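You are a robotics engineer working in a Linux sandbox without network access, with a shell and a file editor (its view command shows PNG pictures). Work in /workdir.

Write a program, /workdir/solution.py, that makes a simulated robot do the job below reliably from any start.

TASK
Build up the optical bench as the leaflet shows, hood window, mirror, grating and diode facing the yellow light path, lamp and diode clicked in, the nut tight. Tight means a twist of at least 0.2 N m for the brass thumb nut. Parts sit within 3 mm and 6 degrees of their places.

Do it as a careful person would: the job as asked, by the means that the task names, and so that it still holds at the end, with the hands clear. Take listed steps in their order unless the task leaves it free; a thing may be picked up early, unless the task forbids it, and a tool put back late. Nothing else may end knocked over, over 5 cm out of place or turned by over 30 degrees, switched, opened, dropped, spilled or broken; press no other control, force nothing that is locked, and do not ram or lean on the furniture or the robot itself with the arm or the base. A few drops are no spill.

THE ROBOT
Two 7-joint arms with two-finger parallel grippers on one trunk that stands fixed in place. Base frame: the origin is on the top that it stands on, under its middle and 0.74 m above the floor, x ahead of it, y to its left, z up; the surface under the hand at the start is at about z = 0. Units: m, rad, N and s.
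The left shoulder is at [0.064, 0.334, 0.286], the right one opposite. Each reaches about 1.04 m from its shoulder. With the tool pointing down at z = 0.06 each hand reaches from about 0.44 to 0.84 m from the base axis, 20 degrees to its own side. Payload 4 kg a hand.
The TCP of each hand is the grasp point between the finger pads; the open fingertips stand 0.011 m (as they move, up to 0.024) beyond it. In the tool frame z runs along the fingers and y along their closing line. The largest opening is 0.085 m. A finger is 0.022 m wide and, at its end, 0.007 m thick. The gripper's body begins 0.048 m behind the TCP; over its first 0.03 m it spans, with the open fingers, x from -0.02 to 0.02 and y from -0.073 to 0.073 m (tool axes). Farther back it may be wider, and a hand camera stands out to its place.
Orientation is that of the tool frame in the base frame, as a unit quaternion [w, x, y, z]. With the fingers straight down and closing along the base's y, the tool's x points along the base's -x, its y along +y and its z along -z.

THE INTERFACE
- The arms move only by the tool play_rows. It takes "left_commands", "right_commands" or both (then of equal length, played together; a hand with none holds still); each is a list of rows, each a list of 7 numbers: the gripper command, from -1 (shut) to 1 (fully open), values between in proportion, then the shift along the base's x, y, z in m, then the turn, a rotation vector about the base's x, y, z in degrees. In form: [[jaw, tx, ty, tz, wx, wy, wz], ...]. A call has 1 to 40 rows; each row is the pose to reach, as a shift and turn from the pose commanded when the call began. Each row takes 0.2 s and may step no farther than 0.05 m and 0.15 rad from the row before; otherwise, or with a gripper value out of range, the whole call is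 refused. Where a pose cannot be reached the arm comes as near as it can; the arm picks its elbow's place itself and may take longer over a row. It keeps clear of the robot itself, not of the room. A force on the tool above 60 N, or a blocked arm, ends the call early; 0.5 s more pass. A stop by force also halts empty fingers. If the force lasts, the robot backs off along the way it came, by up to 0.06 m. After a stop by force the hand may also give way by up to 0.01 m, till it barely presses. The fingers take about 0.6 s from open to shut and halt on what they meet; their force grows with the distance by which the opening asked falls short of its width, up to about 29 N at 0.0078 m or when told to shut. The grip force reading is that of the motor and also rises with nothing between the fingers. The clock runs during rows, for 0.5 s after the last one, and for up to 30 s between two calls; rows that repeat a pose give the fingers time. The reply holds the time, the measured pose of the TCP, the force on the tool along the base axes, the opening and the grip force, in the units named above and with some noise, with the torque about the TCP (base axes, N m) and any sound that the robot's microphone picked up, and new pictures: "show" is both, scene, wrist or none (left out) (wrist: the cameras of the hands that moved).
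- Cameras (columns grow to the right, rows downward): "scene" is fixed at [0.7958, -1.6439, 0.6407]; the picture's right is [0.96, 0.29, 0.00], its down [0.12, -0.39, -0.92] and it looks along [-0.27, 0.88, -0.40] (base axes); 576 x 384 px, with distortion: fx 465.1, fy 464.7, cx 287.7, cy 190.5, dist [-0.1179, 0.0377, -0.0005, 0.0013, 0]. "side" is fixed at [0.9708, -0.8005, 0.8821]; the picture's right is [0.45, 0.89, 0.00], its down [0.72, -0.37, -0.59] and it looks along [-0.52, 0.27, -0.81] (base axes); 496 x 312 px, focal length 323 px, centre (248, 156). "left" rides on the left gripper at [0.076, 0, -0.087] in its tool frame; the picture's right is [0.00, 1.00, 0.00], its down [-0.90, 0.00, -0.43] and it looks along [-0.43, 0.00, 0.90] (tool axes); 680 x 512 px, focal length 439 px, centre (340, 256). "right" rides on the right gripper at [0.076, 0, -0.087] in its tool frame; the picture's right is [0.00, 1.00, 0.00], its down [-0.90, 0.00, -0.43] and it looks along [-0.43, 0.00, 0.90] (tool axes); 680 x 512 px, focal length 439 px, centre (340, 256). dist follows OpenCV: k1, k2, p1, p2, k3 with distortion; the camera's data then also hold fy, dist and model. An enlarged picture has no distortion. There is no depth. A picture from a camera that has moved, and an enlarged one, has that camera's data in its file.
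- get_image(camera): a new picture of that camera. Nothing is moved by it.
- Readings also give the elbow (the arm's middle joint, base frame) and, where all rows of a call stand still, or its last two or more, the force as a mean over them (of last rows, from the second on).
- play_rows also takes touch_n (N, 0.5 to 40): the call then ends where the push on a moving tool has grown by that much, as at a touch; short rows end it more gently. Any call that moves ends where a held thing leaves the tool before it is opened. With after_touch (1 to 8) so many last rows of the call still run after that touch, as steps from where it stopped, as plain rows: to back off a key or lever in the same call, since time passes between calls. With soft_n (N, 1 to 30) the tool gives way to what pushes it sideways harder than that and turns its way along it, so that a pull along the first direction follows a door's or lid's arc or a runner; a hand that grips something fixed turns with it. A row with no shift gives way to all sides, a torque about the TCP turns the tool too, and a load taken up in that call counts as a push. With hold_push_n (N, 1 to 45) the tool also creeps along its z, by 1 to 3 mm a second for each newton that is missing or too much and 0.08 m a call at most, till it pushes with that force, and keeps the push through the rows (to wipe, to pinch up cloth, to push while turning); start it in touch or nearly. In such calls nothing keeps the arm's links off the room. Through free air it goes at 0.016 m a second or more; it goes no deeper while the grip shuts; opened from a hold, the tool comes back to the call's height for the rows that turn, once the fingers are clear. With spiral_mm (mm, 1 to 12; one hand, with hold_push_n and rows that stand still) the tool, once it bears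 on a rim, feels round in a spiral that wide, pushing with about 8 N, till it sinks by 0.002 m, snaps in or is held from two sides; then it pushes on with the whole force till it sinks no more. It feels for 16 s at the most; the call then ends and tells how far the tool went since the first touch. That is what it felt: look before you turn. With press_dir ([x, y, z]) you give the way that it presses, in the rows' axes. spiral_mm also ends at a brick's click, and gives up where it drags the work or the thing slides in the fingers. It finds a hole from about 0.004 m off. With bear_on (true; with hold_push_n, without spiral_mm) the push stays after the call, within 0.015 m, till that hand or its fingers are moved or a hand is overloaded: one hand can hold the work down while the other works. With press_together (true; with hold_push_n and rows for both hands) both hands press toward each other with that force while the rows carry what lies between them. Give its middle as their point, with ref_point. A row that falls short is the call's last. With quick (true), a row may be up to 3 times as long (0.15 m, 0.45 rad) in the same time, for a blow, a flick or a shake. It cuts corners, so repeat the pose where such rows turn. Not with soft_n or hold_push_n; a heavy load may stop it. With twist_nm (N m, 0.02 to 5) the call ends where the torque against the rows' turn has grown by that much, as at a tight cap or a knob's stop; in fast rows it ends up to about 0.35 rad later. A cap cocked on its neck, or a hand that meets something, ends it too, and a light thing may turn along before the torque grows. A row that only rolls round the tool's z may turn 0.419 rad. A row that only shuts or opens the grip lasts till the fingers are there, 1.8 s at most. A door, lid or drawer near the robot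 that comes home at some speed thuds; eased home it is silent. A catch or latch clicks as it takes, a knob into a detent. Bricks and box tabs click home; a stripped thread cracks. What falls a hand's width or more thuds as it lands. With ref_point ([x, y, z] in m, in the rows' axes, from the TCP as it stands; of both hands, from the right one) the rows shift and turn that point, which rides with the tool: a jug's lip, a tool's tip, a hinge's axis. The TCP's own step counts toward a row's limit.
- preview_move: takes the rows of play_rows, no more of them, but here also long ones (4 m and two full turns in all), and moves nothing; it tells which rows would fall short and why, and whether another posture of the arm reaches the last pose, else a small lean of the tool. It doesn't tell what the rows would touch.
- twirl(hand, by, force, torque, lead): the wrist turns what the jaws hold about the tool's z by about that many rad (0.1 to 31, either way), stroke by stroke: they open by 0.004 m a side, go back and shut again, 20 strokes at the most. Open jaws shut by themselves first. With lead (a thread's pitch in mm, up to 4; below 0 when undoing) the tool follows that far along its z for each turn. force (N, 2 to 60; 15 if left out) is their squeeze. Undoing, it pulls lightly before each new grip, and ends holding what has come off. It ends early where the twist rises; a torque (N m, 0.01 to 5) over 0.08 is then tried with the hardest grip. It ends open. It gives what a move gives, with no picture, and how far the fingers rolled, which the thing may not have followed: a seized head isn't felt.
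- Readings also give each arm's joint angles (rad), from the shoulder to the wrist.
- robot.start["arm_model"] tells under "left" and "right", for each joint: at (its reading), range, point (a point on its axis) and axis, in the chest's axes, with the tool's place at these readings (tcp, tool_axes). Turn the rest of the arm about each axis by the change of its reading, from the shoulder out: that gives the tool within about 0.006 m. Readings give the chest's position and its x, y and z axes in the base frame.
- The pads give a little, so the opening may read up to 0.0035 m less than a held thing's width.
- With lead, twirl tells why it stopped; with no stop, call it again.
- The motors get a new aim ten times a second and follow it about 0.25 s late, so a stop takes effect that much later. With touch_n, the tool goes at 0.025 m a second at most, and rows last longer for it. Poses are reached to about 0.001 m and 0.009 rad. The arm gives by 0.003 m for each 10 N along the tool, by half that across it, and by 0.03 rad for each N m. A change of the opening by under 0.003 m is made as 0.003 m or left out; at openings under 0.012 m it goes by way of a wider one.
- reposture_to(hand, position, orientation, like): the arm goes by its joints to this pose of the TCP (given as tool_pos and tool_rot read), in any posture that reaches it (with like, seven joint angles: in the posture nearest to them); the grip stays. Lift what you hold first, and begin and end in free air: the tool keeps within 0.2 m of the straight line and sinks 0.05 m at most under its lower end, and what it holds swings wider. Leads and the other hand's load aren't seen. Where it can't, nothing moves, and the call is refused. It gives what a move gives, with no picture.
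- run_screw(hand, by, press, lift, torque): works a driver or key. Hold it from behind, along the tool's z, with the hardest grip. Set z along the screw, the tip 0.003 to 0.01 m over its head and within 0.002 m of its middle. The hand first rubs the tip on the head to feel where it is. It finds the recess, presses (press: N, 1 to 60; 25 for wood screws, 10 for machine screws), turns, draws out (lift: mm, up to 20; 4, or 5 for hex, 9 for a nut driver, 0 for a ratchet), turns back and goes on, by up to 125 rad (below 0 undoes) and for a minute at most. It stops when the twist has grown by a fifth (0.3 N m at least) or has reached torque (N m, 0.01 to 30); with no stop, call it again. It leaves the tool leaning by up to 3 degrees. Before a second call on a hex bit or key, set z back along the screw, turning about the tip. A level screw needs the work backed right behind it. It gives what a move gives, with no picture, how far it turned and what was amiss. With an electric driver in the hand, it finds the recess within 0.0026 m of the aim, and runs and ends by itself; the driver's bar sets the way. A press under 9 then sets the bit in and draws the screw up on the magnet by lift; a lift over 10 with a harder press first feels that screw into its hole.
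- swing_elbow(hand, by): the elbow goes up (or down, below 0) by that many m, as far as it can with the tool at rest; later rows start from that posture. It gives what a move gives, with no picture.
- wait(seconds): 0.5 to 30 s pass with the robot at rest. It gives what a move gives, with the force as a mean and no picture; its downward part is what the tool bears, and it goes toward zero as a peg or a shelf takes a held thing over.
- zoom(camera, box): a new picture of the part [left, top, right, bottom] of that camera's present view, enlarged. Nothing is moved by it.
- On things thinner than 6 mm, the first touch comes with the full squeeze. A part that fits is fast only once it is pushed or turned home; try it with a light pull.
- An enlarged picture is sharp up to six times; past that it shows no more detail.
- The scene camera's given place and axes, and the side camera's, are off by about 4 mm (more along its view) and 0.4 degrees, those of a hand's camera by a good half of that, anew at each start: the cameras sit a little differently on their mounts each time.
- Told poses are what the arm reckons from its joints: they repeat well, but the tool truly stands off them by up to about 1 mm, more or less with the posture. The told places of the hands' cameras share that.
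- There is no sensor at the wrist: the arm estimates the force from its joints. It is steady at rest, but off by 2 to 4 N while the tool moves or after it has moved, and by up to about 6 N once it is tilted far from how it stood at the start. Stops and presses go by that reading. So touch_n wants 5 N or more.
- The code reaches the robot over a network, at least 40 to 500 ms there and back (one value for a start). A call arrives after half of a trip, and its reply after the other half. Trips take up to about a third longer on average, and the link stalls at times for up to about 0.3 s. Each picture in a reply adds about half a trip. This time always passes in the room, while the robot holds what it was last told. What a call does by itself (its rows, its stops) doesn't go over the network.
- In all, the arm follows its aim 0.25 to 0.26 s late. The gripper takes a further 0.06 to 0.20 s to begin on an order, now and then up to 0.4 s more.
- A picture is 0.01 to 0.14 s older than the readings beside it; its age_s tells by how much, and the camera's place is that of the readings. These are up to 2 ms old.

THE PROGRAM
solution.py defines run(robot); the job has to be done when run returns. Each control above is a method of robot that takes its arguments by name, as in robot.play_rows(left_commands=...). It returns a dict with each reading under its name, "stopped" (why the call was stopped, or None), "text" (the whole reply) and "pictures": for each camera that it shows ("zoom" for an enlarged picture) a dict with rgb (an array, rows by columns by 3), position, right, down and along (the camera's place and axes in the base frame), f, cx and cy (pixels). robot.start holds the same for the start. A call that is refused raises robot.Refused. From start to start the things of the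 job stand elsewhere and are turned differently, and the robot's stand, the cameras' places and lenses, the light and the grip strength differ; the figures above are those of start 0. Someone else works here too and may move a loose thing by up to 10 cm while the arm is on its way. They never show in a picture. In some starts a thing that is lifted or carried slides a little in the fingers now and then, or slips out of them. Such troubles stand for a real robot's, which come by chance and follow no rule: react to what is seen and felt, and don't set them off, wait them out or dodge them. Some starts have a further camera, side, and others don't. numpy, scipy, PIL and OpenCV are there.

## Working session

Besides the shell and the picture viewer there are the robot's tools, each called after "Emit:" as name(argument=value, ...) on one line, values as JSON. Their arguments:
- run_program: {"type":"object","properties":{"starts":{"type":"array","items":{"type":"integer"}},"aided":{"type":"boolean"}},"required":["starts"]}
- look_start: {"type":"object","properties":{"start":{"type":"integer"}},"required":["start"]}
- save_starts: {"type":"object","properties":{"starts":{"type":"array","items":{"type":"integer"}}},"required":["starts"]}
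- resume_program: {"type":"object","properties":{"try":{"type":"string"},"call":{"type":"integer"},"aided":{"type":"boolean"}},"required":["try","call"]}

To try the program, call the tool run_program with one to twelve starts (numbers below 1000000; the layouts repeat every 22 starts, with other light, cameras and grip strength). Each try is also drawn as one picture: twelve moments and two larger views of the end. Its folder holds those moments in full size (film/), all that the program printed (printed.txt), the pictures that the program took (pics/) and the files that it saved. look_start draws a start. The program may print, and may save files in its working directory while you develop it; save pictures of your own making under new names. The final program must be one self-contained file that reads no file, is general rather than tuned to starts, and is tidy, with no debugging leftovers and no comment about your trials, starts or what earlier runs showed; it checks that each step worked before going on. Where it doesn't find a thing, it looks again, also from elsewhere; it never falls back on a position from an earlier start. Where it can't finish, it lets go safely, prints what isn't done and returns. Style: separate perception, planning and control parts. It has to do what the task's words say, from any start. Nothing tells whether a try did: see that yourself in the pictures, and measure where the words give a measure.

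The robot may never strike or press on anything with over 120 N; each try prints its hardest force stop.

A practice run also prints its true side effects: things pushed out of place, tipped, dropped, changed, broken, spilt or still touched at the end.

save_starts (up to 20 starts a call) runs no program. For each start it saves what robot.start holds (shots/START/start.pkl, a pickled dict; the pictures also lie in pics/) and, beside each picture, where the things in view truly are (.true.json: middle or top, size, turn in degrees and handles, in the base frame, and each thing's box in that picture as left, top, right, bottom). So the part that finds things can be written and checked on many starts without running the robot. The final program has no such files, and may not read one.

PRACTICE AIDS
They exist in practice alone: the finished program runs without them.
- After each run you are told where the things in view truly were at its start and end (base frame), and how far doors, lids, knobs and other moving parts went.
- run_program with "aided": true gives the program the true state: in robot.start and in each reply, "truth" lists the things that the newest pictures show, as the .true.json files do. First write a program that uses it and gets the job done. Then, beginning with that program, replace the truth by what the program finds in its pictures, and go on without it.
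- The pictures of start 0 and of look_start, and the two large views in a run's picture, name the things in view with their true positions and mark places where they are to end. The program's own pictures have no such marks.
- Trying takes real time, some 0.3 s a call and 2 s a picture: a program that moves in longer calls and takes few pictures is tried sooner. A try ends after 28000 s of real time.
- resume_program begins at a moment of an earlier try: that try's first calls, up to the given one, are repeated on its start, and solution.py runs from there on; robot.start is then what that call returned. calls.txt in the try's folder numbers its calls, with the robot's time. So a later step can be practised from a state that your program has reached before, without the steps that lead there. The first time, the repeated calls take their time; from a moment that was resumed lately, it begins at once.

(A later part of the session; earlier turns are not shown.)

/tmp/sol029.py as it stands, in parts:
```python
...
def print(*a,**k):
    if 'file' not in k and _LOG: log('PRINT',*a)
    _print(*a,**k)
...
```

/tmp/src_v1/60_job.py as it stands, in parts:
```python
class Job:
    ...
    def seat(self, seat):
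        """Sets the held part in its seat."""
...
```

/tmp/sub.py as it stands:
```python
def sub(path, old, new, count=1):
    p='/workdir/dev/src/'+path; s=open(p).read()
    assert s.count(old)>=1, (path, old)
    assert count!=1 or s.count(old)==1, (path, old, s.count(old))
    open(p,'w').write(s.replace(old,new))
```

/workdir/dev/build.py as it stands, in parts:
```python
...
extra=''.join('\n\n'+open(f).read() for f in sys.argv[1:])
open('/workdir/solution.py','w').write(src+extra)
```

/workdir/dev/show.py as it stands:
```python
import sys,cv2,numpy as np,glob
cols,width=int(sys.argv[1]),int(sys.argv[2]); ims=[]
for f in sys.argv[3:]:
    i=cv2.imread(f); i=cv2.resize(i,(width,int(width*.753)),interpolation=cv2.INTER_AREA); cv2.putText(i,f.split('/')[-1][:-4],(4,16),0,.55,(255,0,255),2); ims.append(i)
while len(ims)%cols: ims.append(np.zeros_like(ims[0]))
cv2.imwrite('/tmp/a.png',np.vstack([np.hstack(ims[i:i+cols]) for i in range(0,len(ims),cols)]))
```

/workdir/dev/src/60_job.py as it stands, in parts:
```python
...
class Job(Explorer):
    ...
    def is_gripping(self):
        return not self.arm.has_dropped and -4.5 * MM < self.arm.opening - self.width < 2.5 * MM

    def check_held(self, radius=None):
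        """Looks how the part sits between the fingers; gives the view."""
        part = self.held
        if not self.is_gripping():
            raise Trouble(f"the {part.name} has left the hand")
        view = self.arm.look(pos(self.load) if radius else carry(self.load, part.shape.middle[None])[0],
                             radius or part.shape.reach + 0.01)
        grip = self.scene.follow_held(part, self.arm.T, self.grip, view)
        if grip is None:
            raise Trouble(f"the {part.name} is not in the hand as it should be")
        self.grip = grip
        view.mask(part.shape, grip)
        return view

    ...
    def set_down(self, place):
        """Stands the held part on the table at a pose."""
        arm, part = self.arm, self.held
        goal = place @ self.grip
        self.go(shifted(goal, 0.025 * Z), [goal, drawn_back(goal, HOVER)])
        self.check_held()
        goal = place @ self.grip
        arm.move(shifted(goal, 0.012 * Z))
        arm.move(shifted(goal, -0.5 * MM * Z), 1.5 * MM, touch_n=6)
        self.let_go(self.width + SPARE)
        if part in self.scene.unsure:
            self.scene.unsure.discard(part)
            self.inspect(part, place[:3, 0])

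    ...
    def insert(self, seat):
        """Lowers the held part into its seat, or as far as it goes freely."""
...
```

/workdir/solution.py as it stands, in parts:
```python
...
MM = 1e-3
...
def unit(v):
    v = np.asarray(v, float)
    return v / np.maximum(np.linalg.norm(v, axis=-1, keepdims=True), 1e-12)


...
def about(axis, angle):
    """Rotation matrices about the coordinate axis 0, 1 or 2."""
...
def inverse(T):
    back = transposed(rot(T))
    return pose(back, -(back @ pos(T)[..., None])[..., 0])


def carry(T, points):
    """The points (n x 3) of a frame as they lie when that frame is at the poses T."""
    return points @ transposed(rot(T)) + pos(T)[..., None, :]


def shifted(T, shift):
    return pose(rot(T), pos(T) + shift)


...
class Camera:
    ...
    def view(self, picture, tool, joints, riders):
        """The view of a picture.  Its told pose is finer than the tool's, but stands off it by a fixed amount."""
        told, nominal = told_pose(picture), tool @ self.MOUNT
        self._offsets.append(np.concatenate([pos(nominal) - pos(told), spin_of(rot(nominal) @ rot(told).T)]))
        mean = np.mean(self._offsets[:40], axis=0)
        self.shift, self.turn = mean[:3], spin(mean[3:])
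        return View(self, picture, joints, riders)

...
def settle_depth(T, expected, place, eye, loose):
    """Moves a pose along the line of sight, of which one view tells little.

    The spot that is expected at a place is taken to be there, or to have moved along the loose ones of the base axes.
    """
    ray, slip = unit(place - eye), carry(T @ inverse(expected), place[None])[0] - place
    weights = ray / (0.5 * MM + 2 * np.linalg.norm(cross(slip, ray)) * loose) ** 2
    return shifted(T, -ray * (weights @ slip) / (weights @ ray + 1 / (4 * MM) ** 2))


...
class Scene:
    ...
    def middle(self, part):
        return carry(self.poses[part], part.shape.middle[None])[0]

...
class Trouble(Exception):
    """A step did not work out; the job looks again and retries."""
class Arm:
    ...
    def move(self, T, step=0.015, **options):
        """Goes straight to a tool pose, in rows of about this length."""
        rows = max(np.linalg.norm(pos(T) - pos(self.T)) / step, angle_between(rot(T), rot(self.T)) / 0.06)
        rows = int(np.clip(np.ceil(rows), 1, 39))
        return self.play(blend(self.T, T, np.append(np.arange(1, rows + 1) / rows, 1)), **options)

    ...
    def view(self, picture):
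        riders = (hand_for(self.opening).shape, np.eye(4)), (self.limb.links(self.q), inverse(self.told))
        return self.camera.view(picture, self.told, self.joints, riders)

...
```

```bash
cd /workdir && cat > /tmp/e.py <<'EOF'
import sys; sys.path.insert(0,'/tmp')
from sub import sub
sub('34_search.py','''    """Moves a pose along the line of sight, of which one view tells little.

    The spot that is expected at a place is taken to be there, or to have moved along the loose ones of the base axes.
    """
    ray, slip = unit(place - eye), carry(T @ inverse(expected), place[None])[0] - place
''','''    """Moves a pose along the line of sight, of which one view tells only roughly.

    The spot that is expected at a place is taken to be there, or to have moved along the loose ones of the base axes,
    unless the view plainly says otherwise.
    """
    ray, slip = unit(place - eye), carry(T @ inverse(expected), place[None])[0] - place
    if abs(ray @ slip) > 6 * MM:
        return T
''')
sub('60_job.py','''    def check_held(self, radius=None):
        """Looks how the part sits between the fingers; gives the view."""
        part = self.held
        if not self.is_gripping():
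            raise Trouble(f"the {part.name} has left the hand")
''','''    def check_grip(self):
        if not self.is_gripping():
            raise Trouble(f"the {self.held.name} has left the hand")

    def check_held(self, radius=None):
        """Looks how the part sits between the fingers; gives the view."""
        part = self.held
        self.check_grip()
''')
sub('60_job.py','''        arm.move(shifted(goal, -0.5 * MM * Z), 1.5 * MM, touch_n=6)
        self.let_go''','''        arm.move(shifted(goal, -0.5 * MM * Z), 1.5 * MM, touch_n=6)
        self.check_grip()
        self.let_go''')
EOF
python3 /tmp/e.py && python3 dev/build.py && cp -r dev/src dev/src_030 && cp solution.py dev/solution_030.py && awk 'length>125' solution.py | wc -l && sed 's#/workdir/solution.py#/workdir/dev/solution_030.py#' /tmp/regress.py > /tmp/reg3.py && export OMP_NUM_THREADS=1; python3 /tmp/reg3.py 029_start80 & python3 /tmp/reg3.py 029_start93; wait
```

```text
Traceback (most recent call last):
  File "/tmp/e.py", line 3, in <module>
    sub('34_search.py','''    """Moves a pose along the line of sight, of which one view tells little.
    ~~~^^^^^^^^^^^^^^^^^^^^^^^^^^^^^^^^^^^^^^^^^^^^^^^^^^^^^^^^^^^^^^^^^^^^^^^^^^^^^^^^^^^^^^^^^^^^^^^
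    
    
    ...<10 lines>...
            return T
            ^^^^^^^^
    ''')
    ^^^^
  File "/tmp/sub.py", line 3, in sub
    assert s.count(old)>=1, (path, old)
           ^^^^^^^^^^^^^^^
AssertionError: ('34_search.py', '    """Moves a pose along the line of sight, of which one view tells little.\n\n    The spot that is expected at a place is taken to be there, or to have moved along the loose ones of the base axes.\n    """\n    ray, slip = unit(place - eye), carry(T @ inverse(expected), place[None])[0] - place\n')
python3.13: can't open file '/tmp/reg3.py': [Errno 2] No such file or directory
python3.13: can't open file '/tmp/reg3.py': [Errno 2] No such file or directory
```

```bash
cd /workdir && grep -l "def settle_depth" dev/src/*.py && sed -i "s/sub('34_search.py'/sub('38_scene.py'/" /tmp/e.py && python3 /tmp/e.py && python3 dev/build.py && cp -r dev/src dev/src_030 && cp solution.py dev/solution_030.py && awk 'length>125' solution.py | wc -l && sed 's#/workdir/solution.py#/workdir/dev/solution_030.py#' /tmp/regress.py > /tmp/reg3.py; export OMP_NUM_THREADS=1; python3 /tmp/reg3.py 029_start80 & python3 /tmp/reg3.py 029_start93; wait; diff dev/solution_027.py solution.py
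```

```text
dev/src/38_scene.py
0
Trying again: the bench has been moved.
Trying again: the lens has left the hand.
diverged 196 play_rows right_commands 1.084507042253521
196 1.084507042253521 76.638192653656
Trying again: the grating has left the hand.
Trying again: stopped (right hand): the held thing left the tool; the commanded pose is now the measured one.
The bench is built up.
330 0 90.94366264343262
1240c1240
<     """Moves a pose along the line of sight, of which one view tells little.
---
>     """Moves a pose along the line of sight, of which one view tells only roughly.
1242c1242,1243
<     The spot that is expected at a place is taken to be there, or to have moved along the loose ones of the base axes.
---
>     The spot that is expected at a place is taken to be there, or to have moved along the loose ones of the base axes,
>     unless the view plainly says otherwise.
1244a1246,1247
>     if abs(ray @ slip) > 6 * MM:
>         return T
1956a1960,1973
>     def lift_way(self, q, tool, part, grip, width):
>         """The tool poses through which a gripped part is lifted: away from the table's edge, if that is near."""
>         relief, middle = self.scene.relief, carry(tool @ inverse(grip), part.shape.middle[None])[0]
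>         shifts = np.vstack([heading(np.arange(16) * np.pi / 8) * length for length in (0.03, 0.05, 0.08)])
>         gains = (np.minimum(relief.under(middle + shifts, relief.table), 0.11) - relief.under(middle, relief.table)
>                  - 0.2 * np.linalg.norm(shifts, axis=1))
>         for shift in shifts[np.argsort(-gains)[:(gains > 0.02).sum()]]:
>             T = blend(shifted(tool, 0.012 * Z), shifted(tool, shift + LIFT * Z), np.linspace(0, 1, 9))
>             postures, misses = self.limb.track(q, T)
>             gaps = self.hand_gaps(T, width), self.arm_gaps(postures), self.part_gaps(part, T @ inverse(grip))
>             if np.min(gaps) > 4 * MM and misses.max() < 2 * MM and self.limb.room(postures).min() > 0:
>                 return T[[0, -1]]
>         return [shifted(tool, LIFT * Z)]
> 
2315a2333,2336
>     def check_grip(self):
>         if not self.is_gripping():
>             raise Trouble(f"the {self.held.name} has left the hand")
> 
2319,2320c2340
<         if not self.is_gripping():
<             raise Trouble(f"the {part.name} has left the hand")
---
>         self.check_grip()
2388,2390c2408,2411
<         for _ in range(3):
<             if arm.move(shifted(start, LIFT * Z), 0.008) or not self.is_gripping():
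<                 break
---
>         for goal in self.planner.lift_way(arm.q, start, part, self.grip, self.width):
>             for _ in range(3):
>                 if not self.is_gripping() or arm.move(goal, 0.008):
>                     break
2416a2438
>         self.check_grip()
```

Emit:
run_program(starts=[78,79,82,83,85,90,91,95,103,102,106,137], aided=false)

```text
start 78: the program ran to its end; ended at 1519 s after 537 calls; force stops 0; side effects: none; picture: runs/030_start78/film.png
truly, at the start (base frame, m): optical bench middle [0.46, -0.555, 0.031], turned -125.0 degrees; red lens holder middle [0.289, -0.459, 0.02], turned 106.0 degrees; brass slit plate middle [0.35, -0.357, 0.028], turned 45.0 degrees; blue mirror holder middle [0.521, -0.673, 0.02], turned 179.0 degrees; green grating holder middle [0.583, -0.762, 0.024], turned 146.0 degrees; flow cell middle [0.674, -0.684, 0.025], turned -47.0 degrees; lamp hood middle [0.339, -0.208, 0.029], turned -19.0 degrees; diode board middle [0.598, -0.652, 0.014], turned 127.0 degrees; deuterium lamp middle [0.357, -0.288, 0.012], turned 69.0 degrees; brass thumb nut middle [0.768, -0.701, 0.008], turned 135.0 degrees; mirror caddy middle [0.644, -0.702, 0.009], turned -47.0 degrees; optics leaflet middle [0.662, -0.315, 0.133], turned -39.0 degrees; scrap tray middle [0.399, -0.136, 0.011], turned -45.0 degrees; pump leaflet middle [0.422, 0.21, 0.133], turned -45.0 degrees; lamp caddy middle [0.296, -0.348, 0.009], turned -45.0 degrees; manifold lid middle [0.847, -0.581, 0.028], turned -135.0 degrees
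truly, at the end (base frame, m): optical bench middle [0.459, -0.555, 0.031], turned -125.0 degrees; red lens holder middle [0.501, -0.55, 0.035], turned 56.0 degrees; brass slit plate middle [0.475, -0.588, 0.035], turned -125.0 degrees; blue mirror holder middle [0.441, -0.635, 0.035], turned 100.0 degrees; green grating holder middle [0.391, -0.602, 0.035], turned 10.0 degrees; flow cell middle [0.428, -0.541, 0.032], turned -125.0 degrees; lamp hood middle [0.53, -0.508, 0.048], turned -124.0 degrees; diode board middle [0.471, -0.485, 0.037], turned -124.0 degrees; deuterium lamp middle [0.532, -0.505, 0.044], turned -38.0 degrees; brass thumb nut middle [0.414, -0.531, 0.056], turned -85.0 degrees; lamp caddy middle [0.296, -0.348, 0.009], turned -45.0 degrees; optics leaflet middle [0.662, -0.315, 0.133], turned -39.0 degrees
Trying again: the grating has left the hand.
Trying again: no grip on the diode bears a close look.
Trying again: no grip on the diode bears a close look.
Trying again: stopped (right hand): the held thing left the tool; the commanded pose is now the measured one.
Trying again: stopped (right hand): the held thing left the tool; the commanded pose is now the measured one.
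The bench is built up.

start 79: the program ran to its end; ended at 1055 s after 378 calls; force stops 0; side effects: none; picture: runs/030_start79/film.png
truly, at the start (base frame, m): optical bench middle [0.464, 0.534, 0.031], turned 53.0 degrees; red lens holder middle [0.581, 0.744, 0.02], turned 149.0 degrees; brass slit plate middle [0.674, 0.617, 0.028], turned -40.0 degrees; blue mirror holder middle [0.404, 0.341, 0.028], turned -154.0 degrees; green grating holder middle [0.291, 0.225, 0.02], turned 79.0 degrees; flow cell middle [0.345, 0.321, 0.025], turned -137.0 degrees; lamp hood middle [0.768, 0.809, 0.021], turned 136.0 degrees; diode board middle [0.169, 0.361, 0.006], turned -2.0 degrees; deuterium lamp middle [0.651, 0.684, 0.02], turned 26.0 degrees; brass thumb nut middle [0.247, 0.41, 0.008], turned 62.0 degrees; manifold tank middle [0.276, -0.026, 0.056], turned -135.0 degrees; manifold lid middle [0.409, 0.143, 0.028], turned 135.0 degrees; tube rack middle [0.214, 0.069, 0.038], turned -135.0 degrees; manifold leaflet middle [0.429, -0.217, 0.133], turned -135.0 degrees; mirror caddy middle [0.328, 0.351, 0.009], turned -137.0 degrees; optics leaflet middle [0.675, 0.322, 0.133], turned -139.0 degrees
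truly, at the end (base frame, m): optical bench middle [0.464, 0.534, 0.031], turned 53.0 degrees; red lens holder middle [0.422, 0.531, 0.035], turned -127.0 degrees; brass slit plate middle [0.45, 0.568, 0.035], turned 53.0 degrees; blue mirror holder middle [0.486, 0.614, 0.035], turned -82.0 degrees; green grating holder middle [0.534, 0.578, 0.035], turned -172.0 degrees; flow cell middle [0.495, 0.519, 0.032], turned 53.0 degrees; lamp hood middle [0.392, 0.489, 0.048], turned 53.0 degrees; diode board middle [0.45, 0.465, 0.037], turned 53.0 degrees; deuterium lamp middle [0.39, 0.487, 0.044], turned 79.0 degrees; brass thumb nut middle [0.508, 0.509, 0.056], turned 5.0 degrees; lamp caddy middle [0.678, 0.672, 0.009], turned -130.0 degrees
Trying again: the lamp has left the hand.
Trying again: the slit has left the hand.
The bench is built up.

start 82: the program ran to its end; ended at 896 s after 324 calls; force stops 0; side effects: none; picture: runs/030_start82/film.png
truly, at the start (base frame, m): optical bench middle [0.431, 0.571, 0.031], turned 147.0 degrees; red lens holder middle [0.532, 0.671, 0.02], turned -135.0 degrees; brass slit plate middle [0.697, 0.637, 0.028], turned -21.0 degrees; blue mirror holder middle [0.285, 0.457, 0.02], turned 111.0 degrees; green grating holder middle [0.212, 0.384, 0.02], turned 42.0 degrees; flow cell middle [0.408, 0.339, 0.02], turned -134.0 degrees; lamp hood middle [0.642, 0.579, 0.033], turned -171.0 degrees; diode board middle [0.267, 0.244, 0.01], turned -134.0 degrees; deuterium lamp middle [0.615, 0.748, 0.016], turned 97.0 degrees; brass thumb nut middle [0.357, 0.298, 0.008], turned 129.0 degrees; manifold tank middle [0.276, -0.025, 0.056], turned -135.0 degrees; manifold lid middle [0.409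, 0.143, 0.028], turned 135.0 degrees; tube rack middle [0.214, 0.069, 0.038], turned -135.0 degrees; manifold leaflet middle [0.429, -0.217, 0.133], turned -135.0 degrees; red cartridge middle [0.104, -0.168, 0.041], turned 45.0 degrees; parts block middle [0.101, -0.165, 0.016], turned -135.0 degrees
truly, at the end (base frame, m): optical bench middle [0.431, 0.571, 0.031], turned 147.0 degrees; red lens holder middle [0.438, 0.53, 0.035], turned 147.0 degrees; brass slit plate middle [0.399, 0.555, 0.035], turned -34.0 degrees; blue mirror holder middle [0.35, 0.587, 0.035], turned 12.0 degrees; green grating holder middle [0.383, 0.638, 0.035], turned -78.0 degrees; flow cell middle [0.444, 0.603, 0.032], turned 147.0 degrees; lamp hood middle [0.481, 0.502, 0.048], turned 146.0 degrees; diode board middle [0.501, 0.562, 0.037], turned 147.0 degrees; deuterium lamp middle [0.482, 0.5, 0.044], turned 57.0 degrees; brass thumb nut middle [0.453, 0.617, 0.056], turned -126.0 degrees; lamp caddy middle [0.683, 0.69, 0.009], turned -111.0 degrees
Trying again: the hood is not where it was.
The bench is built up.

start 83: the program ran to its end; ended at 921 s after 320 calls; force stops 0; side effects: none; picture: runs/030_start83/film.png
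truly, at the start (base frame, m): optical bench middle [0.448, -0.593, 0.031], turned -124.0 degrees; red lens holder middle [0.35, -0.392, 0.028], turned 58.0 degrees; brass slit plate middle [0.363, -0.363, 0.028], turned 68.0 degrees; blue mirror holder middle [0.533, -0.704, 0.02], turned 96.0 degrees; green grating holder middle [0.597, -0.658, 0.028], turned -141.0 degrees; flow cell middle [0.75, -0.708, 0.025], turned -113.0 degrees; lamp hood middle [0.234, -0.383, 0.041], turned -74.0 degrees; diode board middle [0.707, -0.647, 0.017], turned -141.0 degrees; deuterium lamp middle [0.342, -0.301, 0.017], turned 22.0 degrees; brass thumb nut middle [0.611, -0.718, 0.016], turned 49.0 degrees; mirror caddy middle [0.656, -0.677, 0.009], turned -51.0 degrees; scrap tray middle [0.395, -0.143, 0.011], turned -45.0 degrees; optics leaflet middle [0.642, -0.352, 0.133], turned -43.0 degrees; lamp caddy middle [0.309, -0.376, 0.009], turned -22.0 degrees; pump leaflet middle [0.422, 0.21, 0.133], turned -45.0 degrees; steel head block middle [0.16, 0.134, 0.023], turned -45.0 degrees
truly, at the end (base frame, m): optical bench middle [0.447, -0.593, 0.031], turned -124.0 degrees; red lens holder middle [0.49, -0.587, 0.035], turned -124.0 degrees; brass slit plate middle [0.465, -0.625, 0.035], turned 56.0 degrees; blue mirror holder middle [0.43, -0.674, 0.035], turned 101.0 degrees; green grating holder middle [0.38, -0.64, 0.035], turned 11.0 degrees; flow cell middle [0.416, -0.579, 0.032], turned -124.0 degrees; lamp hood middle [0.519, -0.545, 0.048], turned -123.0 degrees; diode board middle [0.458, -0.523, 0.037], turned -125.0 degrees; deuterium lamp middle [0.52, -0.543, 0.044], turned -142.0 degrees; brass thumb nut middle [0.403, -0.57, 0.056], turned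 70.0 degrees
The bench is built up.

start 85: the program ran to its end; ended at 1120 s after 422 calls; force stops 0; side effects: none; picture: runs/030_start85/film.png
truly, at the start (base frame, m): optical bench middle [0.465, -0.545, 0.031], turned -110.0 degrees; red lens holder middle [0.252, -0.401, 0.028], turned -83.0 degrees; brass slit plate middle [0.348, -0.353, 0.028], turned 51.0 degrees; blue mirror holder middle [0.599, -0.763, 0.02], turned 43.0 degrees; green grating holder middle [0.642, -0.577, 0.024], turned -53.0 degrees; flow cell middle [0.758, -0.723, 0.022], turned 33.0 degrees; lamp hood middle [0.32, -0.175, 0.024], turned 46.0 degrees; diode board middle [0.682, -0.621, 0.01], turned 55.0 degrees; deuterium lamp middle [0.395, -0.473, 0.013], turned 157.0 degrees; brass thumb nut middle [0.67, -0.811, 0.008], turned -140.0 degrees; scrap tray middle [0.4, -0.142, 0.011], turned -45.0 degrees; pump leaflet middle [0.422, 0.21, 0.133], turned -45.0 degrees; lamp caddy middle [0.292, -0.35, 0.009], turned -39.0 degrees; steel head block middle [0.16, 0.134, 0.023], turned -45.0 degrees; worn seal middle [0.105, 0.059, 0.013], turned -45.0 degrees; clamp bar middle [0.126, 0.1, 0.013], turned -45.0 degrees
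truly, at the end (base frame, m): optical bench middle [0.464, -0.545, 0.031], turned -110.0 degrees; red lens holder middle [0.504, -0.529, 0.035], turned -110.0 degrees; brass slit plate middle [0.489, -0.572, 0.035], turned -110.0 degrees; blue mirror holder middle [0.467, -0.627, 0.035], turned 115.0 degrees; green grating holder middle [0.412, -0.607, 0.035], turned 25.0 degrees; flow cell middle [0.431, -0.539, 0.032], turned -111.0 degrees; lamp hood middle [0.522, -0.481, 0.048], turned -109.0 degrees; diode board middle [0.458, -0.474, 0.037], turned -110.0 degrees; deuterium lamp middle [0.522, -0.478, 0.044], turned 155.0 degrees; brass thumb nut middle [0.415, -0.533, 0.056], turned -107.0 degrees; optics leaflet middle [0.663, -0.334, 0.133], turned -49.0 degrees; mirror caddy middle [0.642, -0.694, 0.009], turned -45.0 degrees
Trying again: the fingers did not get hold of the hood.
Trying again: the fingers did not get hold of the hood.
The bench is built up.

start 90: the program ran to its end; ended at 1155 s after 386 calls; force stops 0; side effects: none; picture: runs/030_start90/film.png
truly, at the start (base frame, m): optical bench middle [0.492, -0.586, 0.031], turned 62.0 degrees; red lens holder middle [0.327, -0.469, 0.028], turned -92.0 degrees; brass slit plate middle [0.406, -0.423, 0.028], turned 51.0 degrees; blue mirror holder middle [0.74, -0.675, 0.02], turned -107.0 degrees; green grating holder middle [0.651, -0.681, 0.024], turned 47.0 degrees; flow cell middle [0.821, -0.798, 0.022], turned -158.0 degrees; lamp hood middle [0.198, -0.316, 0.021], turned -36.0 degrees; diode board middle [0.615, -0.774, 0.011], turned -151.0 degrees; deuterium lamp middle [0.417, -0.369, 0.013], turned -147.0 degrees; brass thumb nut middle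 [0.757, -0.851, 0.011], turned -10.0 degrees; pump leaflet middle [0.493, 0.139, 0.133], turned -45.0 degrees; scrap tray middle [0.465, -0.214, 0.011], turned -45.0 degrees; wash housing middle [0.267, 0.1, 0.015], turned -45.0 degrees; optics leaflet middle [0.734, -0.405, 0.133], turned -37.0 degrees; steel head block middle [0.231, 0.064, 0.023], turned -45.0 degrees
truly, at the end (base frame, m): optical bench middle [0.492, -0.586, 0.031], turned 62.0 degrees; red lens holder middle [0.451, -0.596, 0.035], turned 62.0 degrees; brass slit plate middle [0.473, -0.555, 0.035], turned 61.0 degrees; blue mirror holder middle [0.501, -0.503, 0.035], turned -73.0 degrees; green grating holder middle [0.554, -0.531, 0.035], turned -163.0 degrees; flow cell middle [0.525, -0.597, 0.032], turned 62.0 degrees; lamp hood middle [0.427, -0.641, 0.048], turned 63.0 degrees; diode board middle [0.489, -0.656, 0.037], turned 62.0 degrees; deuterium lamp middle [0.426, -0.644, 0.044], turned -157.0 degrees; brass thumb nut middle [0.539, -0.604, 0.056], turned -111.0 degrees; lamp caddy middle [0.351, -0.42, 0.009], turned -39.0 degrees
The bench is built up.

start 91: the program ran to its end; ended at 920 s after 334 calls; force stops 0; side effects: none; picture: runs/030_start91/film.png
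truly, at the start (base frame, m): optical bench middle [0.455, -0.546, 0.031], turned -40.0 degrees; red lens holder middle [0.385, -0.337, 0.02], turned 27.0 degrees; brass slit plate middle [0.321, -0.373, 0.028], turned 31.0 degrees; blue mirror holder middle [0.636, -0.571, 0.02], turned 133.0 degrees; green grating holder middle [0.639, -0.713, 0.028], turned -133.0 degrees; flow cell middle [0.689, -0.678, 0.025], turned -47.0 degrees; lamp hood middle [0.292, -0.27, 0.041], turned -51.0 degrees; diode board middle [0.537, -0.724, 0.006], turned -172.0 degrees; deuterium lamp middle [0.339, -0.309, 0.016], turned 38.0 degrees; brass thumb nut middle [0.786, -0.688, 0.008], turned -153.0 degrees; scrap tray middle [0.395, -0.143, 0.011], turned -45.0 degrees; optics leaflet middle [0.652, -0.35, 0.133], turned -49.0 degrees; pump leaflet middle [0.422, 0.21, 0.133], turned -45.0 degrees; lamp caddy middle [0.27, -0.351, 0.009], turned -59.0 degrees; steel head block middle [0.16, 0.134, 0.023], turned -45.0 degrees; wash housing middle [0.197, 0.171, 0.015], turned -45.0 degrees
truly, at the end (base frame, m): optical bench middle [0.454, -0.546, 0.031], turned -40.0 degrees; red lens holder middle [0.454, -0.504, 0.035], turned -40.0 degrees; brass slit plate middle [0.489, -0.533, 0.035], turned -40.0 degrees; blue mirror holder middle [0.533, -0.572, 0.035], turned -175.0 degrees; green grating holder middle [0.495, -0.618, 0.035], turned 96.0 degrees; flow cell middle [0.437, -0.576, 0.032], turned -40.0 degrees; lamp hood middle [0.415, -0.471, 0.048], turned -39.0 degrees; diode board middle [0.386, -0.528, 0.037], turned -40.0 degrees; deuterium lamp middle [0.412, -0.469, 0.044], turned -13.0 degrees; brass thumb nut middle [0.427, -0.588, 0.056], turned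 -45.0 degrees; optics leaflet middle [0.652, -0.35, 0.133], turned -49.0 degrees; lamp caddy middle [0.27, -0.351, 0.009], turned -59.0 degrees
Trying again: the fingers did not get hold of the nut.
The bench is built up.

start 95: the program ran to its end; ended at 1078 s after 376 calls; force stops 0; side effects: none; picture: runs/030_start95/film.png
truly, at the start (base frame, m): optical bench middle [0.477, -0.624, 0.031], turned -49.0 degrees; red lens holder middle [0.246, -0.36, 0.007], turned -160.0 degrees; brass slit plate middle [0.397, -0.451, 0.028], turned 45.0 degrees; blue mirror holder middle [0.597, -0.736, 0.02], turned -162.0 degrees; green grating holder middle [0.67, -0.672, 0.02], turned -51.0 degrees; flow cell middle [0.824, -0.792, 0.017], turned 2.0 degrees; lamp hood middle [0.371, -0.289, 0.021], turned -44.0 degrees; diode board middle [0.691, -0.845, 0.016], turned -124.0 degrees; deuterium lamp middle [0.412, -0.422, 0.021], turned 133.0 degrees; brass thumb nut middle [0.725, -0.767, 0.012], turned -3.0 degrees; pump leaflet middle [0.493, 0.139, 0.133], turned -45.0 degrees; lamp caddy middle [0.343, -0.442, 0.009], turned -45.0 degrees; scrap tray middle [0.465, -0.214, 0.011], turned -45.0 degrees; wash housing middle [0.267, 0.1, 0.015], turned -45.0 degrees; steel head block middle [0.231, 0.064, 0.023], turned -45.0 degrees; optics leaflet middle [0.737, -0.393, 0.133], turned -44.0 degrees
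truly, at the end (base frame, m): optical bench middle [0.476, -0.624, 0.031], turned -49.0 degrees; red lens holder middle [0.483, -0.582, 0.035], turned 131.0 degrees; brass slit plate middle [0.512, -0.617, 0.035], turned -49.0 degrees; blue mirror holder middle [0.55, -0.663, 0.035], turned 176.0 degrees; green grating holder middle [0.505, -0.702, 0.035], turned 86.0 degrees; flow cell middle [0.455, -0.65, 0.032], turned -50.0 degrees; lamp hood middle [0.448, -0.544, 0.048], turned -50.0 degrees; diode board middle [0.412, -0.595, 0.037], turned -50.0 degrees; deuterium lamp middle [0.447, -0.541, 0.044], turned -170.0 degrees; brass thumb nut middle [0.442, -0.661, 0.056], turned 1.0 degrees; lamp caddy middle [0.343, -0.442, 0.009], turned -45.0 degrees
The bench is built up.

start 103: the program ran to its end; ended at 1223 s after 548 calls; force stops 0; side effects: none; picture: runs/030_start103/film.png
truly, at the start (base frame, m): optical bench middle [0.2, -0.391, 0.031], turned -83.0 degrees; red lens holder middle [0.229, -0.237, 0.028], turned 63.0 degrees; brass slit plate middle [0.204, -0.207, 0.028], turned -1.0 degrees; blue mirror holder middle [0.214, -0.591, 0.028], turned 174.0 degrees; green grating holder middle [0.185, -0.775, 0.01], turned -113.0 degrees; flow cell middle [0.212, -0.651, 0.025], turned -96.0 degrees; lamp hood middle [0.162, 0.012, 0.025], turned -77.0 degrees; diode board middle [0.082, -0.717, 0.006], turned 77.0 degrees; deuterium lamp middle [0.299, -0.211, 0.013], turned 155.0 degrees; brass thumb nut middle [0.159, -0.545, 0.011], turned 142.0 degrees; mirror caddy middle [0.179, -0.64, 0.009], turned -96.0 degrees; scrap tray middle [0.378, -0.08, 0.011], turned -90.0 degrees; tube rack middle [0.303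, -0.9, 0.038], turned -90.0 degrees; lamp caddy middle [0.173, -0.161, 0.009], turned -91.0 degrees; manifold lid middle [0.388, -0.71, 0.028], turned -180.0 degrees; pump leaflet middle [0.647, 0.15, 0.133], turned -90.0 degrees
truly, at the end (base frame, m): optical bench middle [0.199, -0.391, 0.031], turned -83.0 degrees; red lens holder middle [0.227, -0.36, 0.035], turned 97.0 degrees; brass slit plate middle [0.234, -0.405, 0.035], turned -83.0 degrees; blue mirror holder middle [0.239, -0.464, 0.035], turned 142.0 degrees; green grating holder middle [0.18, -0.471, 0.035], turned 52.0 degrees; flow cell middle [0.166, -0.401, 0.032], turned -83.0 degrees; lamp hood middle [0.222, -0.308, 0.048], turned -82.0 degrees; diode board middle [0.161, -0.332, 0.037], turned -83.0 degrees; deuterium lamp middle [0.221, -0.306, 0.044], turned 106.0 degrees; brass thumb nut middle [0.151, -0.404, 0.056], turned 76.0 degrees; optics leaflet middle [0.453, -0.392, 0.133], turned -91.0 degrees; lamp caddy middle [0.173, -0.161, 0.009], turned -91.0 degrees
Trying again: a move fell short.
Trying again: the hood is not where it was.
The bench is built up.

start 102: the program ran to its end; ended at 1059 s after 416 calls; force stops 0; side effects: none; picture: runs/030_start102/film.png
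truly, at the start (base frame, m): optical bench middle [0.404, -0.554, 0.031], turned -120.0 degrees; red lens holder middle [0.361, -0.383, 0.028], turned -146.0 degrees; brass slit plate middle [0.365, -0.339, 0.028], turned 40.0 degrees; blue mirror holder middle [0.686, -0.794, 0.02], turned -39.0 degrees; green grating holder middle [0.531, -0.737, 0.01], turned -180.0 degrees; flow cell middle [0.724, -0.712, 0.025], turned 41.0 degrees; lamp hood middle [0.297, -0.24, 0.041], turned 137.0 degrees; diode board middle [0.695, -0.633, 0.01], turned 45.0 degrees; deuterium lamp middle [0.258, -0.403, 0.012], turned -92.0 degrees; brass thumb nut middle [0.601, -0.589, 0.008], turned 104.0 degrees; scrap tray middle [0.395, -0.143, 0.011], turned -45.0 degrees; mirror caddy middle [0.642, -0.694, 0.009], turned -45.0 degrees; optics leaflet middle [0.639, -0.349, 0.133], turned -41.0 degrees; pump leaflet middle [0.422, 0.21, 0.133], turned -45.0 degrees; lamp caddy middle [0.311, -0.325, 0.009], turned -50.0 degrees
truly, at the end (base frame, m): optical bench middle [0.404, -0.554, 0.031], turned -120.0 degrees; red lens holder middle [0.446, -0.545, 0.035], turned 60.0 degrees; brass slit plate middle [0.423, -0.585, 0.035], turned 60.0 degrees; blue mirror holder middle [0.393, -0.636, 0.035], turned 105.0 degrees; green grating holder middle [0.341, -0.606, 0.035], turned 15.0 degrees; flow cell middle [0.372, -0.542, 0.032], turned -120.0 degrees; lamp hood middle [0.471, -0.5, 0.048], turned -121.0 degrees; diode board middle [0.41, -0.483, 0.037], turned -120.0 degrees; deuterium lamp middle [0.472, -0.498, 0.044], turned -47.0 degrees; brass thumb nut middle [0.357, -0.534, 0.056], turned 127.0 degrees; optics leaflet middle [0.639, -0.349, 0.133], turned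 -41.0 degrees; lamp caddy middle [0.311, -0.325, 0.009], turned -50.0 degrees
Trying again: the hood does not sit right.
Trying again: stopped (right hand): the held thing left the tool; the commanded pose is now the measured one.
The bench is built up.

start 106: the program ran to its end; ended at 1009 s after 336 calls; force stops 0; side effects: none; picture: runs/030_start106/film.png
truly, at the start (base frame, m): optical bench middle [0.551, -0.609, 0.031], turned -144.0 degrees; red lens holder middle [0.365, -0.28, 0.015], turned -41.0 degrees; brass slit plate middle [0.437, -0.397, 0.028], turned 57.0 degrees; blue mirror holder middle [0.622, -0.726, 0.028], turned 18.0 degrees; green grating holder middle [0.693, -0.653, 0.02], turned 47.0 degrees; flow cell middle [0.765, -0.779, 0.021], turned -12.0 degrees; lamp hood middle [0.341, -0.375, 0.041], turned -44.0 degrees; diode board middle [0.793, -0.821, 0.006], turned 177.0 degrees; deuterium lamp middle [0.3, -0.442, 0.016], turned -81.0 degrees; brass thumb nut middle [0.656, -0.813, 0.016], turned 89.0 degrees; optics leaflet middle [0.716, -0.419, 0.133], turned -47.0 degrees; lamp caddy middle [0.382, -0.4, 0.009], turned -33.0 degrees; pump leaflet middle [0.493, 0.139, 0.133], turned -45.0 degrees; scrap tray middle [0.465, -0.214, 0.011], turned -45.0 degrees; mirror caddy middle [0.653, -0.777, 0.009], turned -50.0 degrees; wash housing middle [0.267, 0.1, 0.015], turned -45.0 degrees
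truly, at the end (base frame, m): optical bench middle [0.551, -0.609, 0.031], turned -144.0 degrees; red lens holder middle [0.593, -0.618, 0.035], turned -144.0 degrees; brass slit plate middle [0.555, -0.645, 0.035], turned -144.0 degrees; blue mirror holder middle [0.507, -0.679, 0.035], turned 81.0 degrees; green grating holder middle [0.472, -0.631, 0.035], turned -9.0 degrees; flow cell middle [0.526, -0.585, 0.032], turned -144.0 degrees; lamp hood middle [0.633, -0.587, 0.048], turned -143.0 degrees; diode board middle [0.585, -0.547, 0.037], turned -144.0 degrees; deuterium lamp middle [0.636, -0.586, 0.044], turned -132.0 degrees; brass thumb nut middle [0.516, -0.572, 0.056], turned 16.0 degrees; mirror caddy middle [0.653, -0.777, 0.009], turned -50.0 degrees
The bench is built up.

start 137: the program ran to its end; ended at 1331 s after 466 calls; force stops 0; side effects: none; picture: runs/030_start137/film.png
truly, at the start (base frame, m): optical bench middle [0.42, -0.566, 0.031], turned -35.0 degrees; red lens holder middle [0.378, -0.298, 0.007], turned -33.0 degrees; brass slit plate middle [0.333, -0.334, 0.028], turned 53.0 degrees; blue mirror holder middle [0.609, -0.583, 0.024], turned -105.0 degrees; green grating holder middle [0.562, -0.755, 0.01], turned 30.0 degrees; flow cell middle [0.751, -0.683, 0.022], turned 18.0 degrees; lamp hood middle [0.168, -0.489, 0.033], turned -31.0 degrees; diode board middle [0.682, -0.611, 0.009], turned 84.0 degrees; deuterium lamp middle [0.188, -0.311, 0.021], turned 48.0 degrees; brass thumb nut middle [0.643, -0.81, 0.008], turned -105.0 degrees; pump leaflet middle [0.422, 0.21, 0.133], turned -45.0 degrees; scrap tray middle [0.395, -0.143, 0.011], turned -45.0 degrees; mirror caddy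 middle [0.642, -0.694, 0.009], turned -45.0 degrees; optics leaflet middle [0.658, -0.326, 0.133], turned -54.0 degrees; steel head block middle [0.16, 0.134, 0.023], turned -45.0 degrees; wash housing middle [0.197, 0.171, 0.015], turned -45.0 degrees
truly, at the end (base frame, m): optical bench middle [0.367, -0.573, 0.031], turned -35.0 degrees; red lens holder middle [0.362, -0.53, 0.035], turned 146.0 degrees; brass slit plate middle [0.401, -0.557, 0.035], turned -35.0 degrees; blue mirror holder middle [0.448, -0.591, 0.035], turned -170.0 degrees; green grating holder middle [0.414, -0.641, 0.035], turned 100.0 degrees; flow cell middle [0.353, -0.604, 0.032], turned -34.0 degrees; lamp hood middle [0.32, -0.501, 0.048], turned -35.0 degrees; diode board middle [0.298, -0.561, 0.037], turned -35.0 degrees; deuterium lamp middle [0.318, -0.5, 0.044], turned -170.0 degrees; brass thumb nut middle [0.344, -0.617, 0.056], turned -43.0 degrees; optics leaflet middle [0.658, -0.326, 0.133], turned -54.0 degrees; lamp caddy middle [0.278, -0.332, 0.009], turned -37.0 degrees
Trying again: the lamp does not go into its seat.
Trying again: stopped (right hand): the held thing left the tool; the commanded pose is now the measured one.
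The bench is built up.
```

```bash
cd /workdir && cat > /tmp/chk.py <<'EOF'
import numpy as np, importlib.util, sys
sys.dont_write_bytecode=True
sp=importlib.util.spec_from_file_location('s','/workdir/solution.py'); s=importlib.util.module_from_spec(sp); sp.loader.exec_module(s)
# bench, lens, slit, mirror, grating, cell, hood, diode, lamp, nut : x y z(mm) yaw
D={78:"459 -555 31 -125;501 -550 35 56;475 -588 35 -125;441 -635 35 100;391 -602 35 10;428 -541 32 -125;530 -508 48 -124;471 -485 37 -124;532 -505 44 0;414 -531 56 0",
79:"464 534 31 53;422 531 35 -127;450 568 35 53;486 614 35 -82;534 578 35 -172;495 519 32 53;392 489 48 53;450 465 37 53;390 487 44 0;508 509 56 0",
82:"431 571 31 147;438 530 35 147;399 555 35 -34;350 587 35 12;383 638 35 -78;444 603 32 147;481 502 48 146;501 562 37 147;482 500 44 0;453 617 56 0",
83:"447 -593 31 -124;490 -587 35 -124;465 -625 35 56;430 -674 35 101;380 -640 35 11;416 -579 32 -124;519 -545 48 -123;458 -523 37 -125;520 -543 44 0;403 -570 56 0",
85:"464 -545 31 -110;504 -529 35 -110;489 -572 35 -110;467 -627 35 115;412 -607 35 25;431 -539 32 -111;522 -481 48 -109;458 -474 37 -110;522 -478 44 0;415 -533 56 0",
90:"492 -586 31 62;451 -596 35 62;473 -555 35 61;501 -503 35 -73;554 -531 35 -163;525 -597 32 62;427 -641 48 63;489 -656 37 62;426 -644 44 0;539 -604 56 0",
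91:"454 -546 31 -40;454 -504 35 -40;489 -533 35 -40;533 -572 35 -175;495 -618 35 96;437 -576 32 -40;415 -471 48 -39;386 -528 37 -40;412 -469 44 0;427 -588 56 0",
95:"476 -624 31 -49;483 -582 35 131;512 -617 35 -49;550 -663 35 176;505 -702 35 86;455 -650 32 -50;448 -544 48 -50;412 -595 37 -50;447 -541 44 0;442 -661 56 0",
103:"199 -391 31 -83;227 -360 35 97;234 -405 35 -83;239 -464 35 142;180 -471 35 52;166 -401 32 -83;222 -308 48 -82;161 -332 37 -83;221 -306 44 0;151 -404 56 0",
102:"404 -554 31 -120;446 -545 35 60;423 -585 35 60;393 -636 35 105;341 -606 35 15;372 -542 32 -120;471 -500 48 -121;410 -483 37 -120;472 -498 44 0;357 -534 56 0",
106:"551 -609 31 -144;593 -618 35 -144;555 -645 35 -144;507 -679 35 81;472 -631 35 -9;526 -585 32 -144;633 -587 48 -143;585 -547 37 -144;636 -586 44 0;516 -572 56 0",
137:"367 -573 31 -35;362 -530 35 146;401 -557 35 -35;448 -591 35 -170;414 -641 35 100;353 -604 32 -34;320 -501 48 -35;298 -561 37 -35;318 -500 44 0;344 -617 56 0"}
P=(s.LENS,s.SLIT,s.MIRROR,s.GRATING,s.CELL,s.HOOD,s.DIODE,s.LAMP,s.NUT)
for k,t in D.items():
    A=np.array([r.split() for r in t.split(';')],float); b=A[0]; R=s.about(2,np.radians(b[3]))[:2,:2]; o=[]; a=[]
    for p,r in zip(P,A[1:]):
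        want=s.carry(p.seat,p.shape.middle[None])[0]*1e3
        o.append(np.linalg.norm(np.append((r[:2]-b[:2])@R,r[2])-want)); per=360/len(p.twins)
        a.append(0 if p.is_round else abs((r[3]-b[3]-np.degrees(np.arctan2(p.seat[1,0],p.seat[0,0]))+per/2)%per-per/2))
    print(k,'worst offset %.1f mm (%s), worst turn %.0f deg'%(max(o),P[np.argmax(o)].name,max(a)))
EOF
python3 /tmp/chk.py; cmp solution.py dev/solution_030.py; cmp solution.py runs/030_start137/solution.py; ls runs/030_start137/pics/*.png | sed -n 5,45p | xargs -n1 basename | tr '\n' ' '
```

```text
78 worst offset 1.3 mm (lamp), worst turn 1 deg
79 worst offset 1.6 mm (hood), worst turn 0 deg
82 worst offset 1.5 mm (hood), worst turn 1 deg
83 worst offset 1.7 mm (slit), worst turn 1 deg
85 worst offset 1.6 mm (grating), worst turn 1 deg
90 worst offset 1.1 mm (lamp), worst turn 1 deg
91 worst offset 1.0 mm (lens), worst turn 1 deg
95 worst offset 1.2 mm (mirror), worst turn 1 deg
103 worst offset 1.4 mm (nut), worst turn 1 deg
102 worst offset 1.7 mm (hood), worst turn 1 deg
106 worst offset 1.7 mm (hood), worst turn 1 deg
137 worst offset 1.0 mm (nut), worst turn 1 deg
007_zoom.png 009_right.png 012_right.png 014_right.png 019_right.png 021_right.png 024_right.png 028_right.png 032_right.png 034_right.png 038_right.png 041_zoom.png 043_zoom.png 046_zoom.png 048_zoom.png 054_zoom.png 061_zoom.png 065_zoom.png 069_right.png 071_right.png 074_right.png 076_right.png 079_right.png 081_right.png 084_right.png 086_right.png 090_right.png 094_right.png 098_zoom.png 100_zoom.png 102_zoom.png 108_zoom.png 110_zoom.png 112_zoom.png 114_zoom.png 120_zoom.png 122_zoom.png 124_zoom.png 126_zoom.png 128_zoom.png 135_zoom.png 
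```

View /workdir/runs/030_start137/film.png

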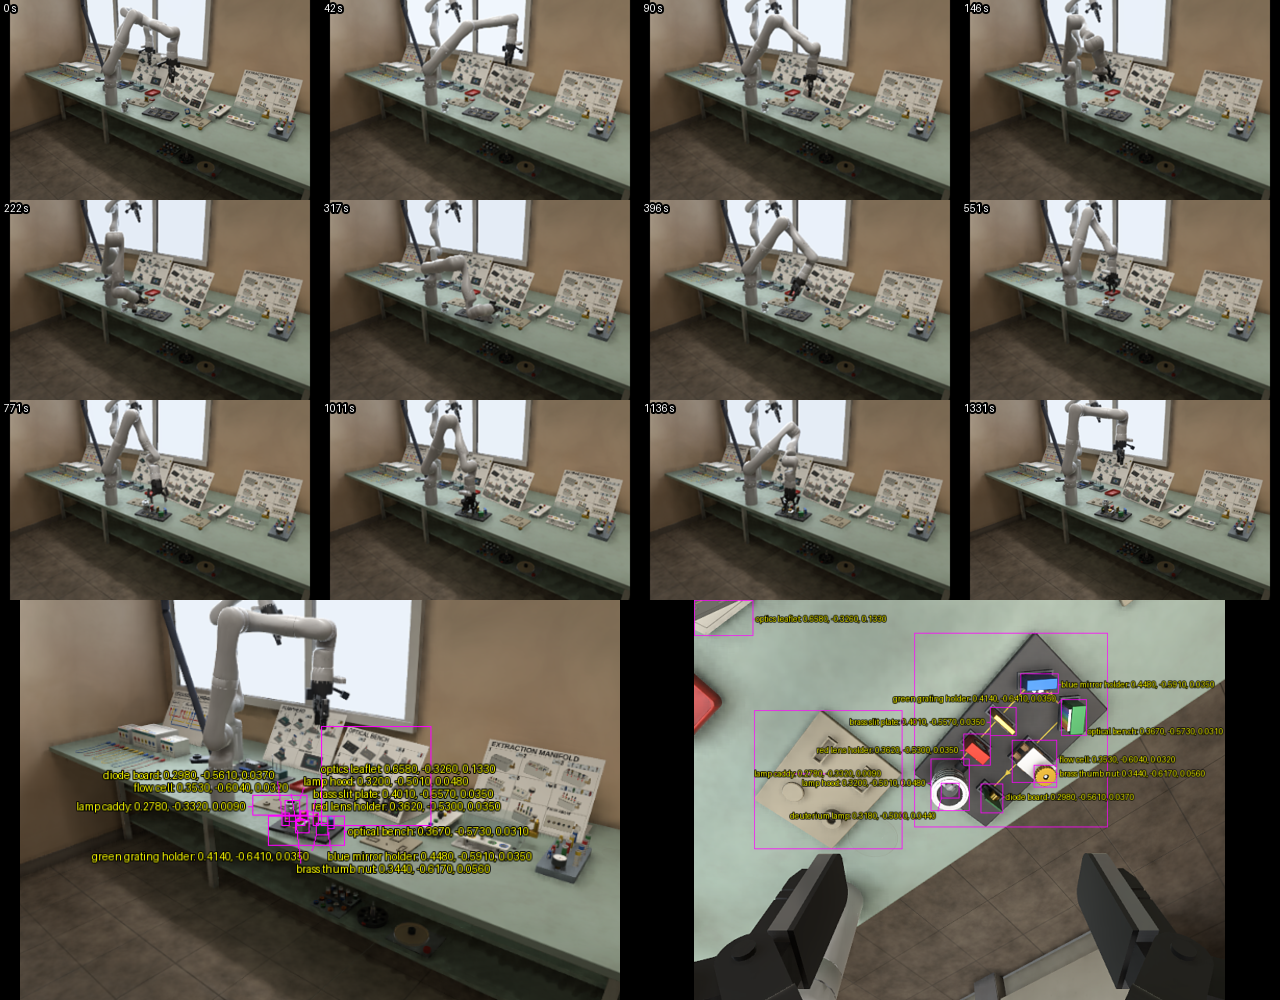

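```bash
cd /workdir/runs/030_start137/pics && python3 /workdir/dev/show.py 4 390 043_zoom.png 046_zoom.png 048_zoom.png 054_zoom.png 061_zoom.png 065_zoom.png 069_right.png 098_zoom.png 100_zoom.png 102_zoom.png 108_zoom.png 110_zoom.png 112_zoom.png 114_zoom.png 120_zoom.png 122_zoom.png 124_zoom.png 126_zoom.png 128_zoom.png 135_zoom.png; sed -n 38,52p ../calls.txt | tr '\n' ';'
```

```text
38 108.2 s play_rows;39 111.9 s reposture_to;40 115.5 s reposture_to;41 115.9 s zoom;42 117.8 s play_rows;43 120.6 s play_rows;44 123.9 s play_rows;45 125.6 s play_rows;46 127.8 s play_rows;47 128.2 s zoom;48 136.5 s reposture_to;49 141.1 s reposture_to;50 141.4 s zoom;51 146.0 s reposture_to;52 148.2 s reposture_to;
```

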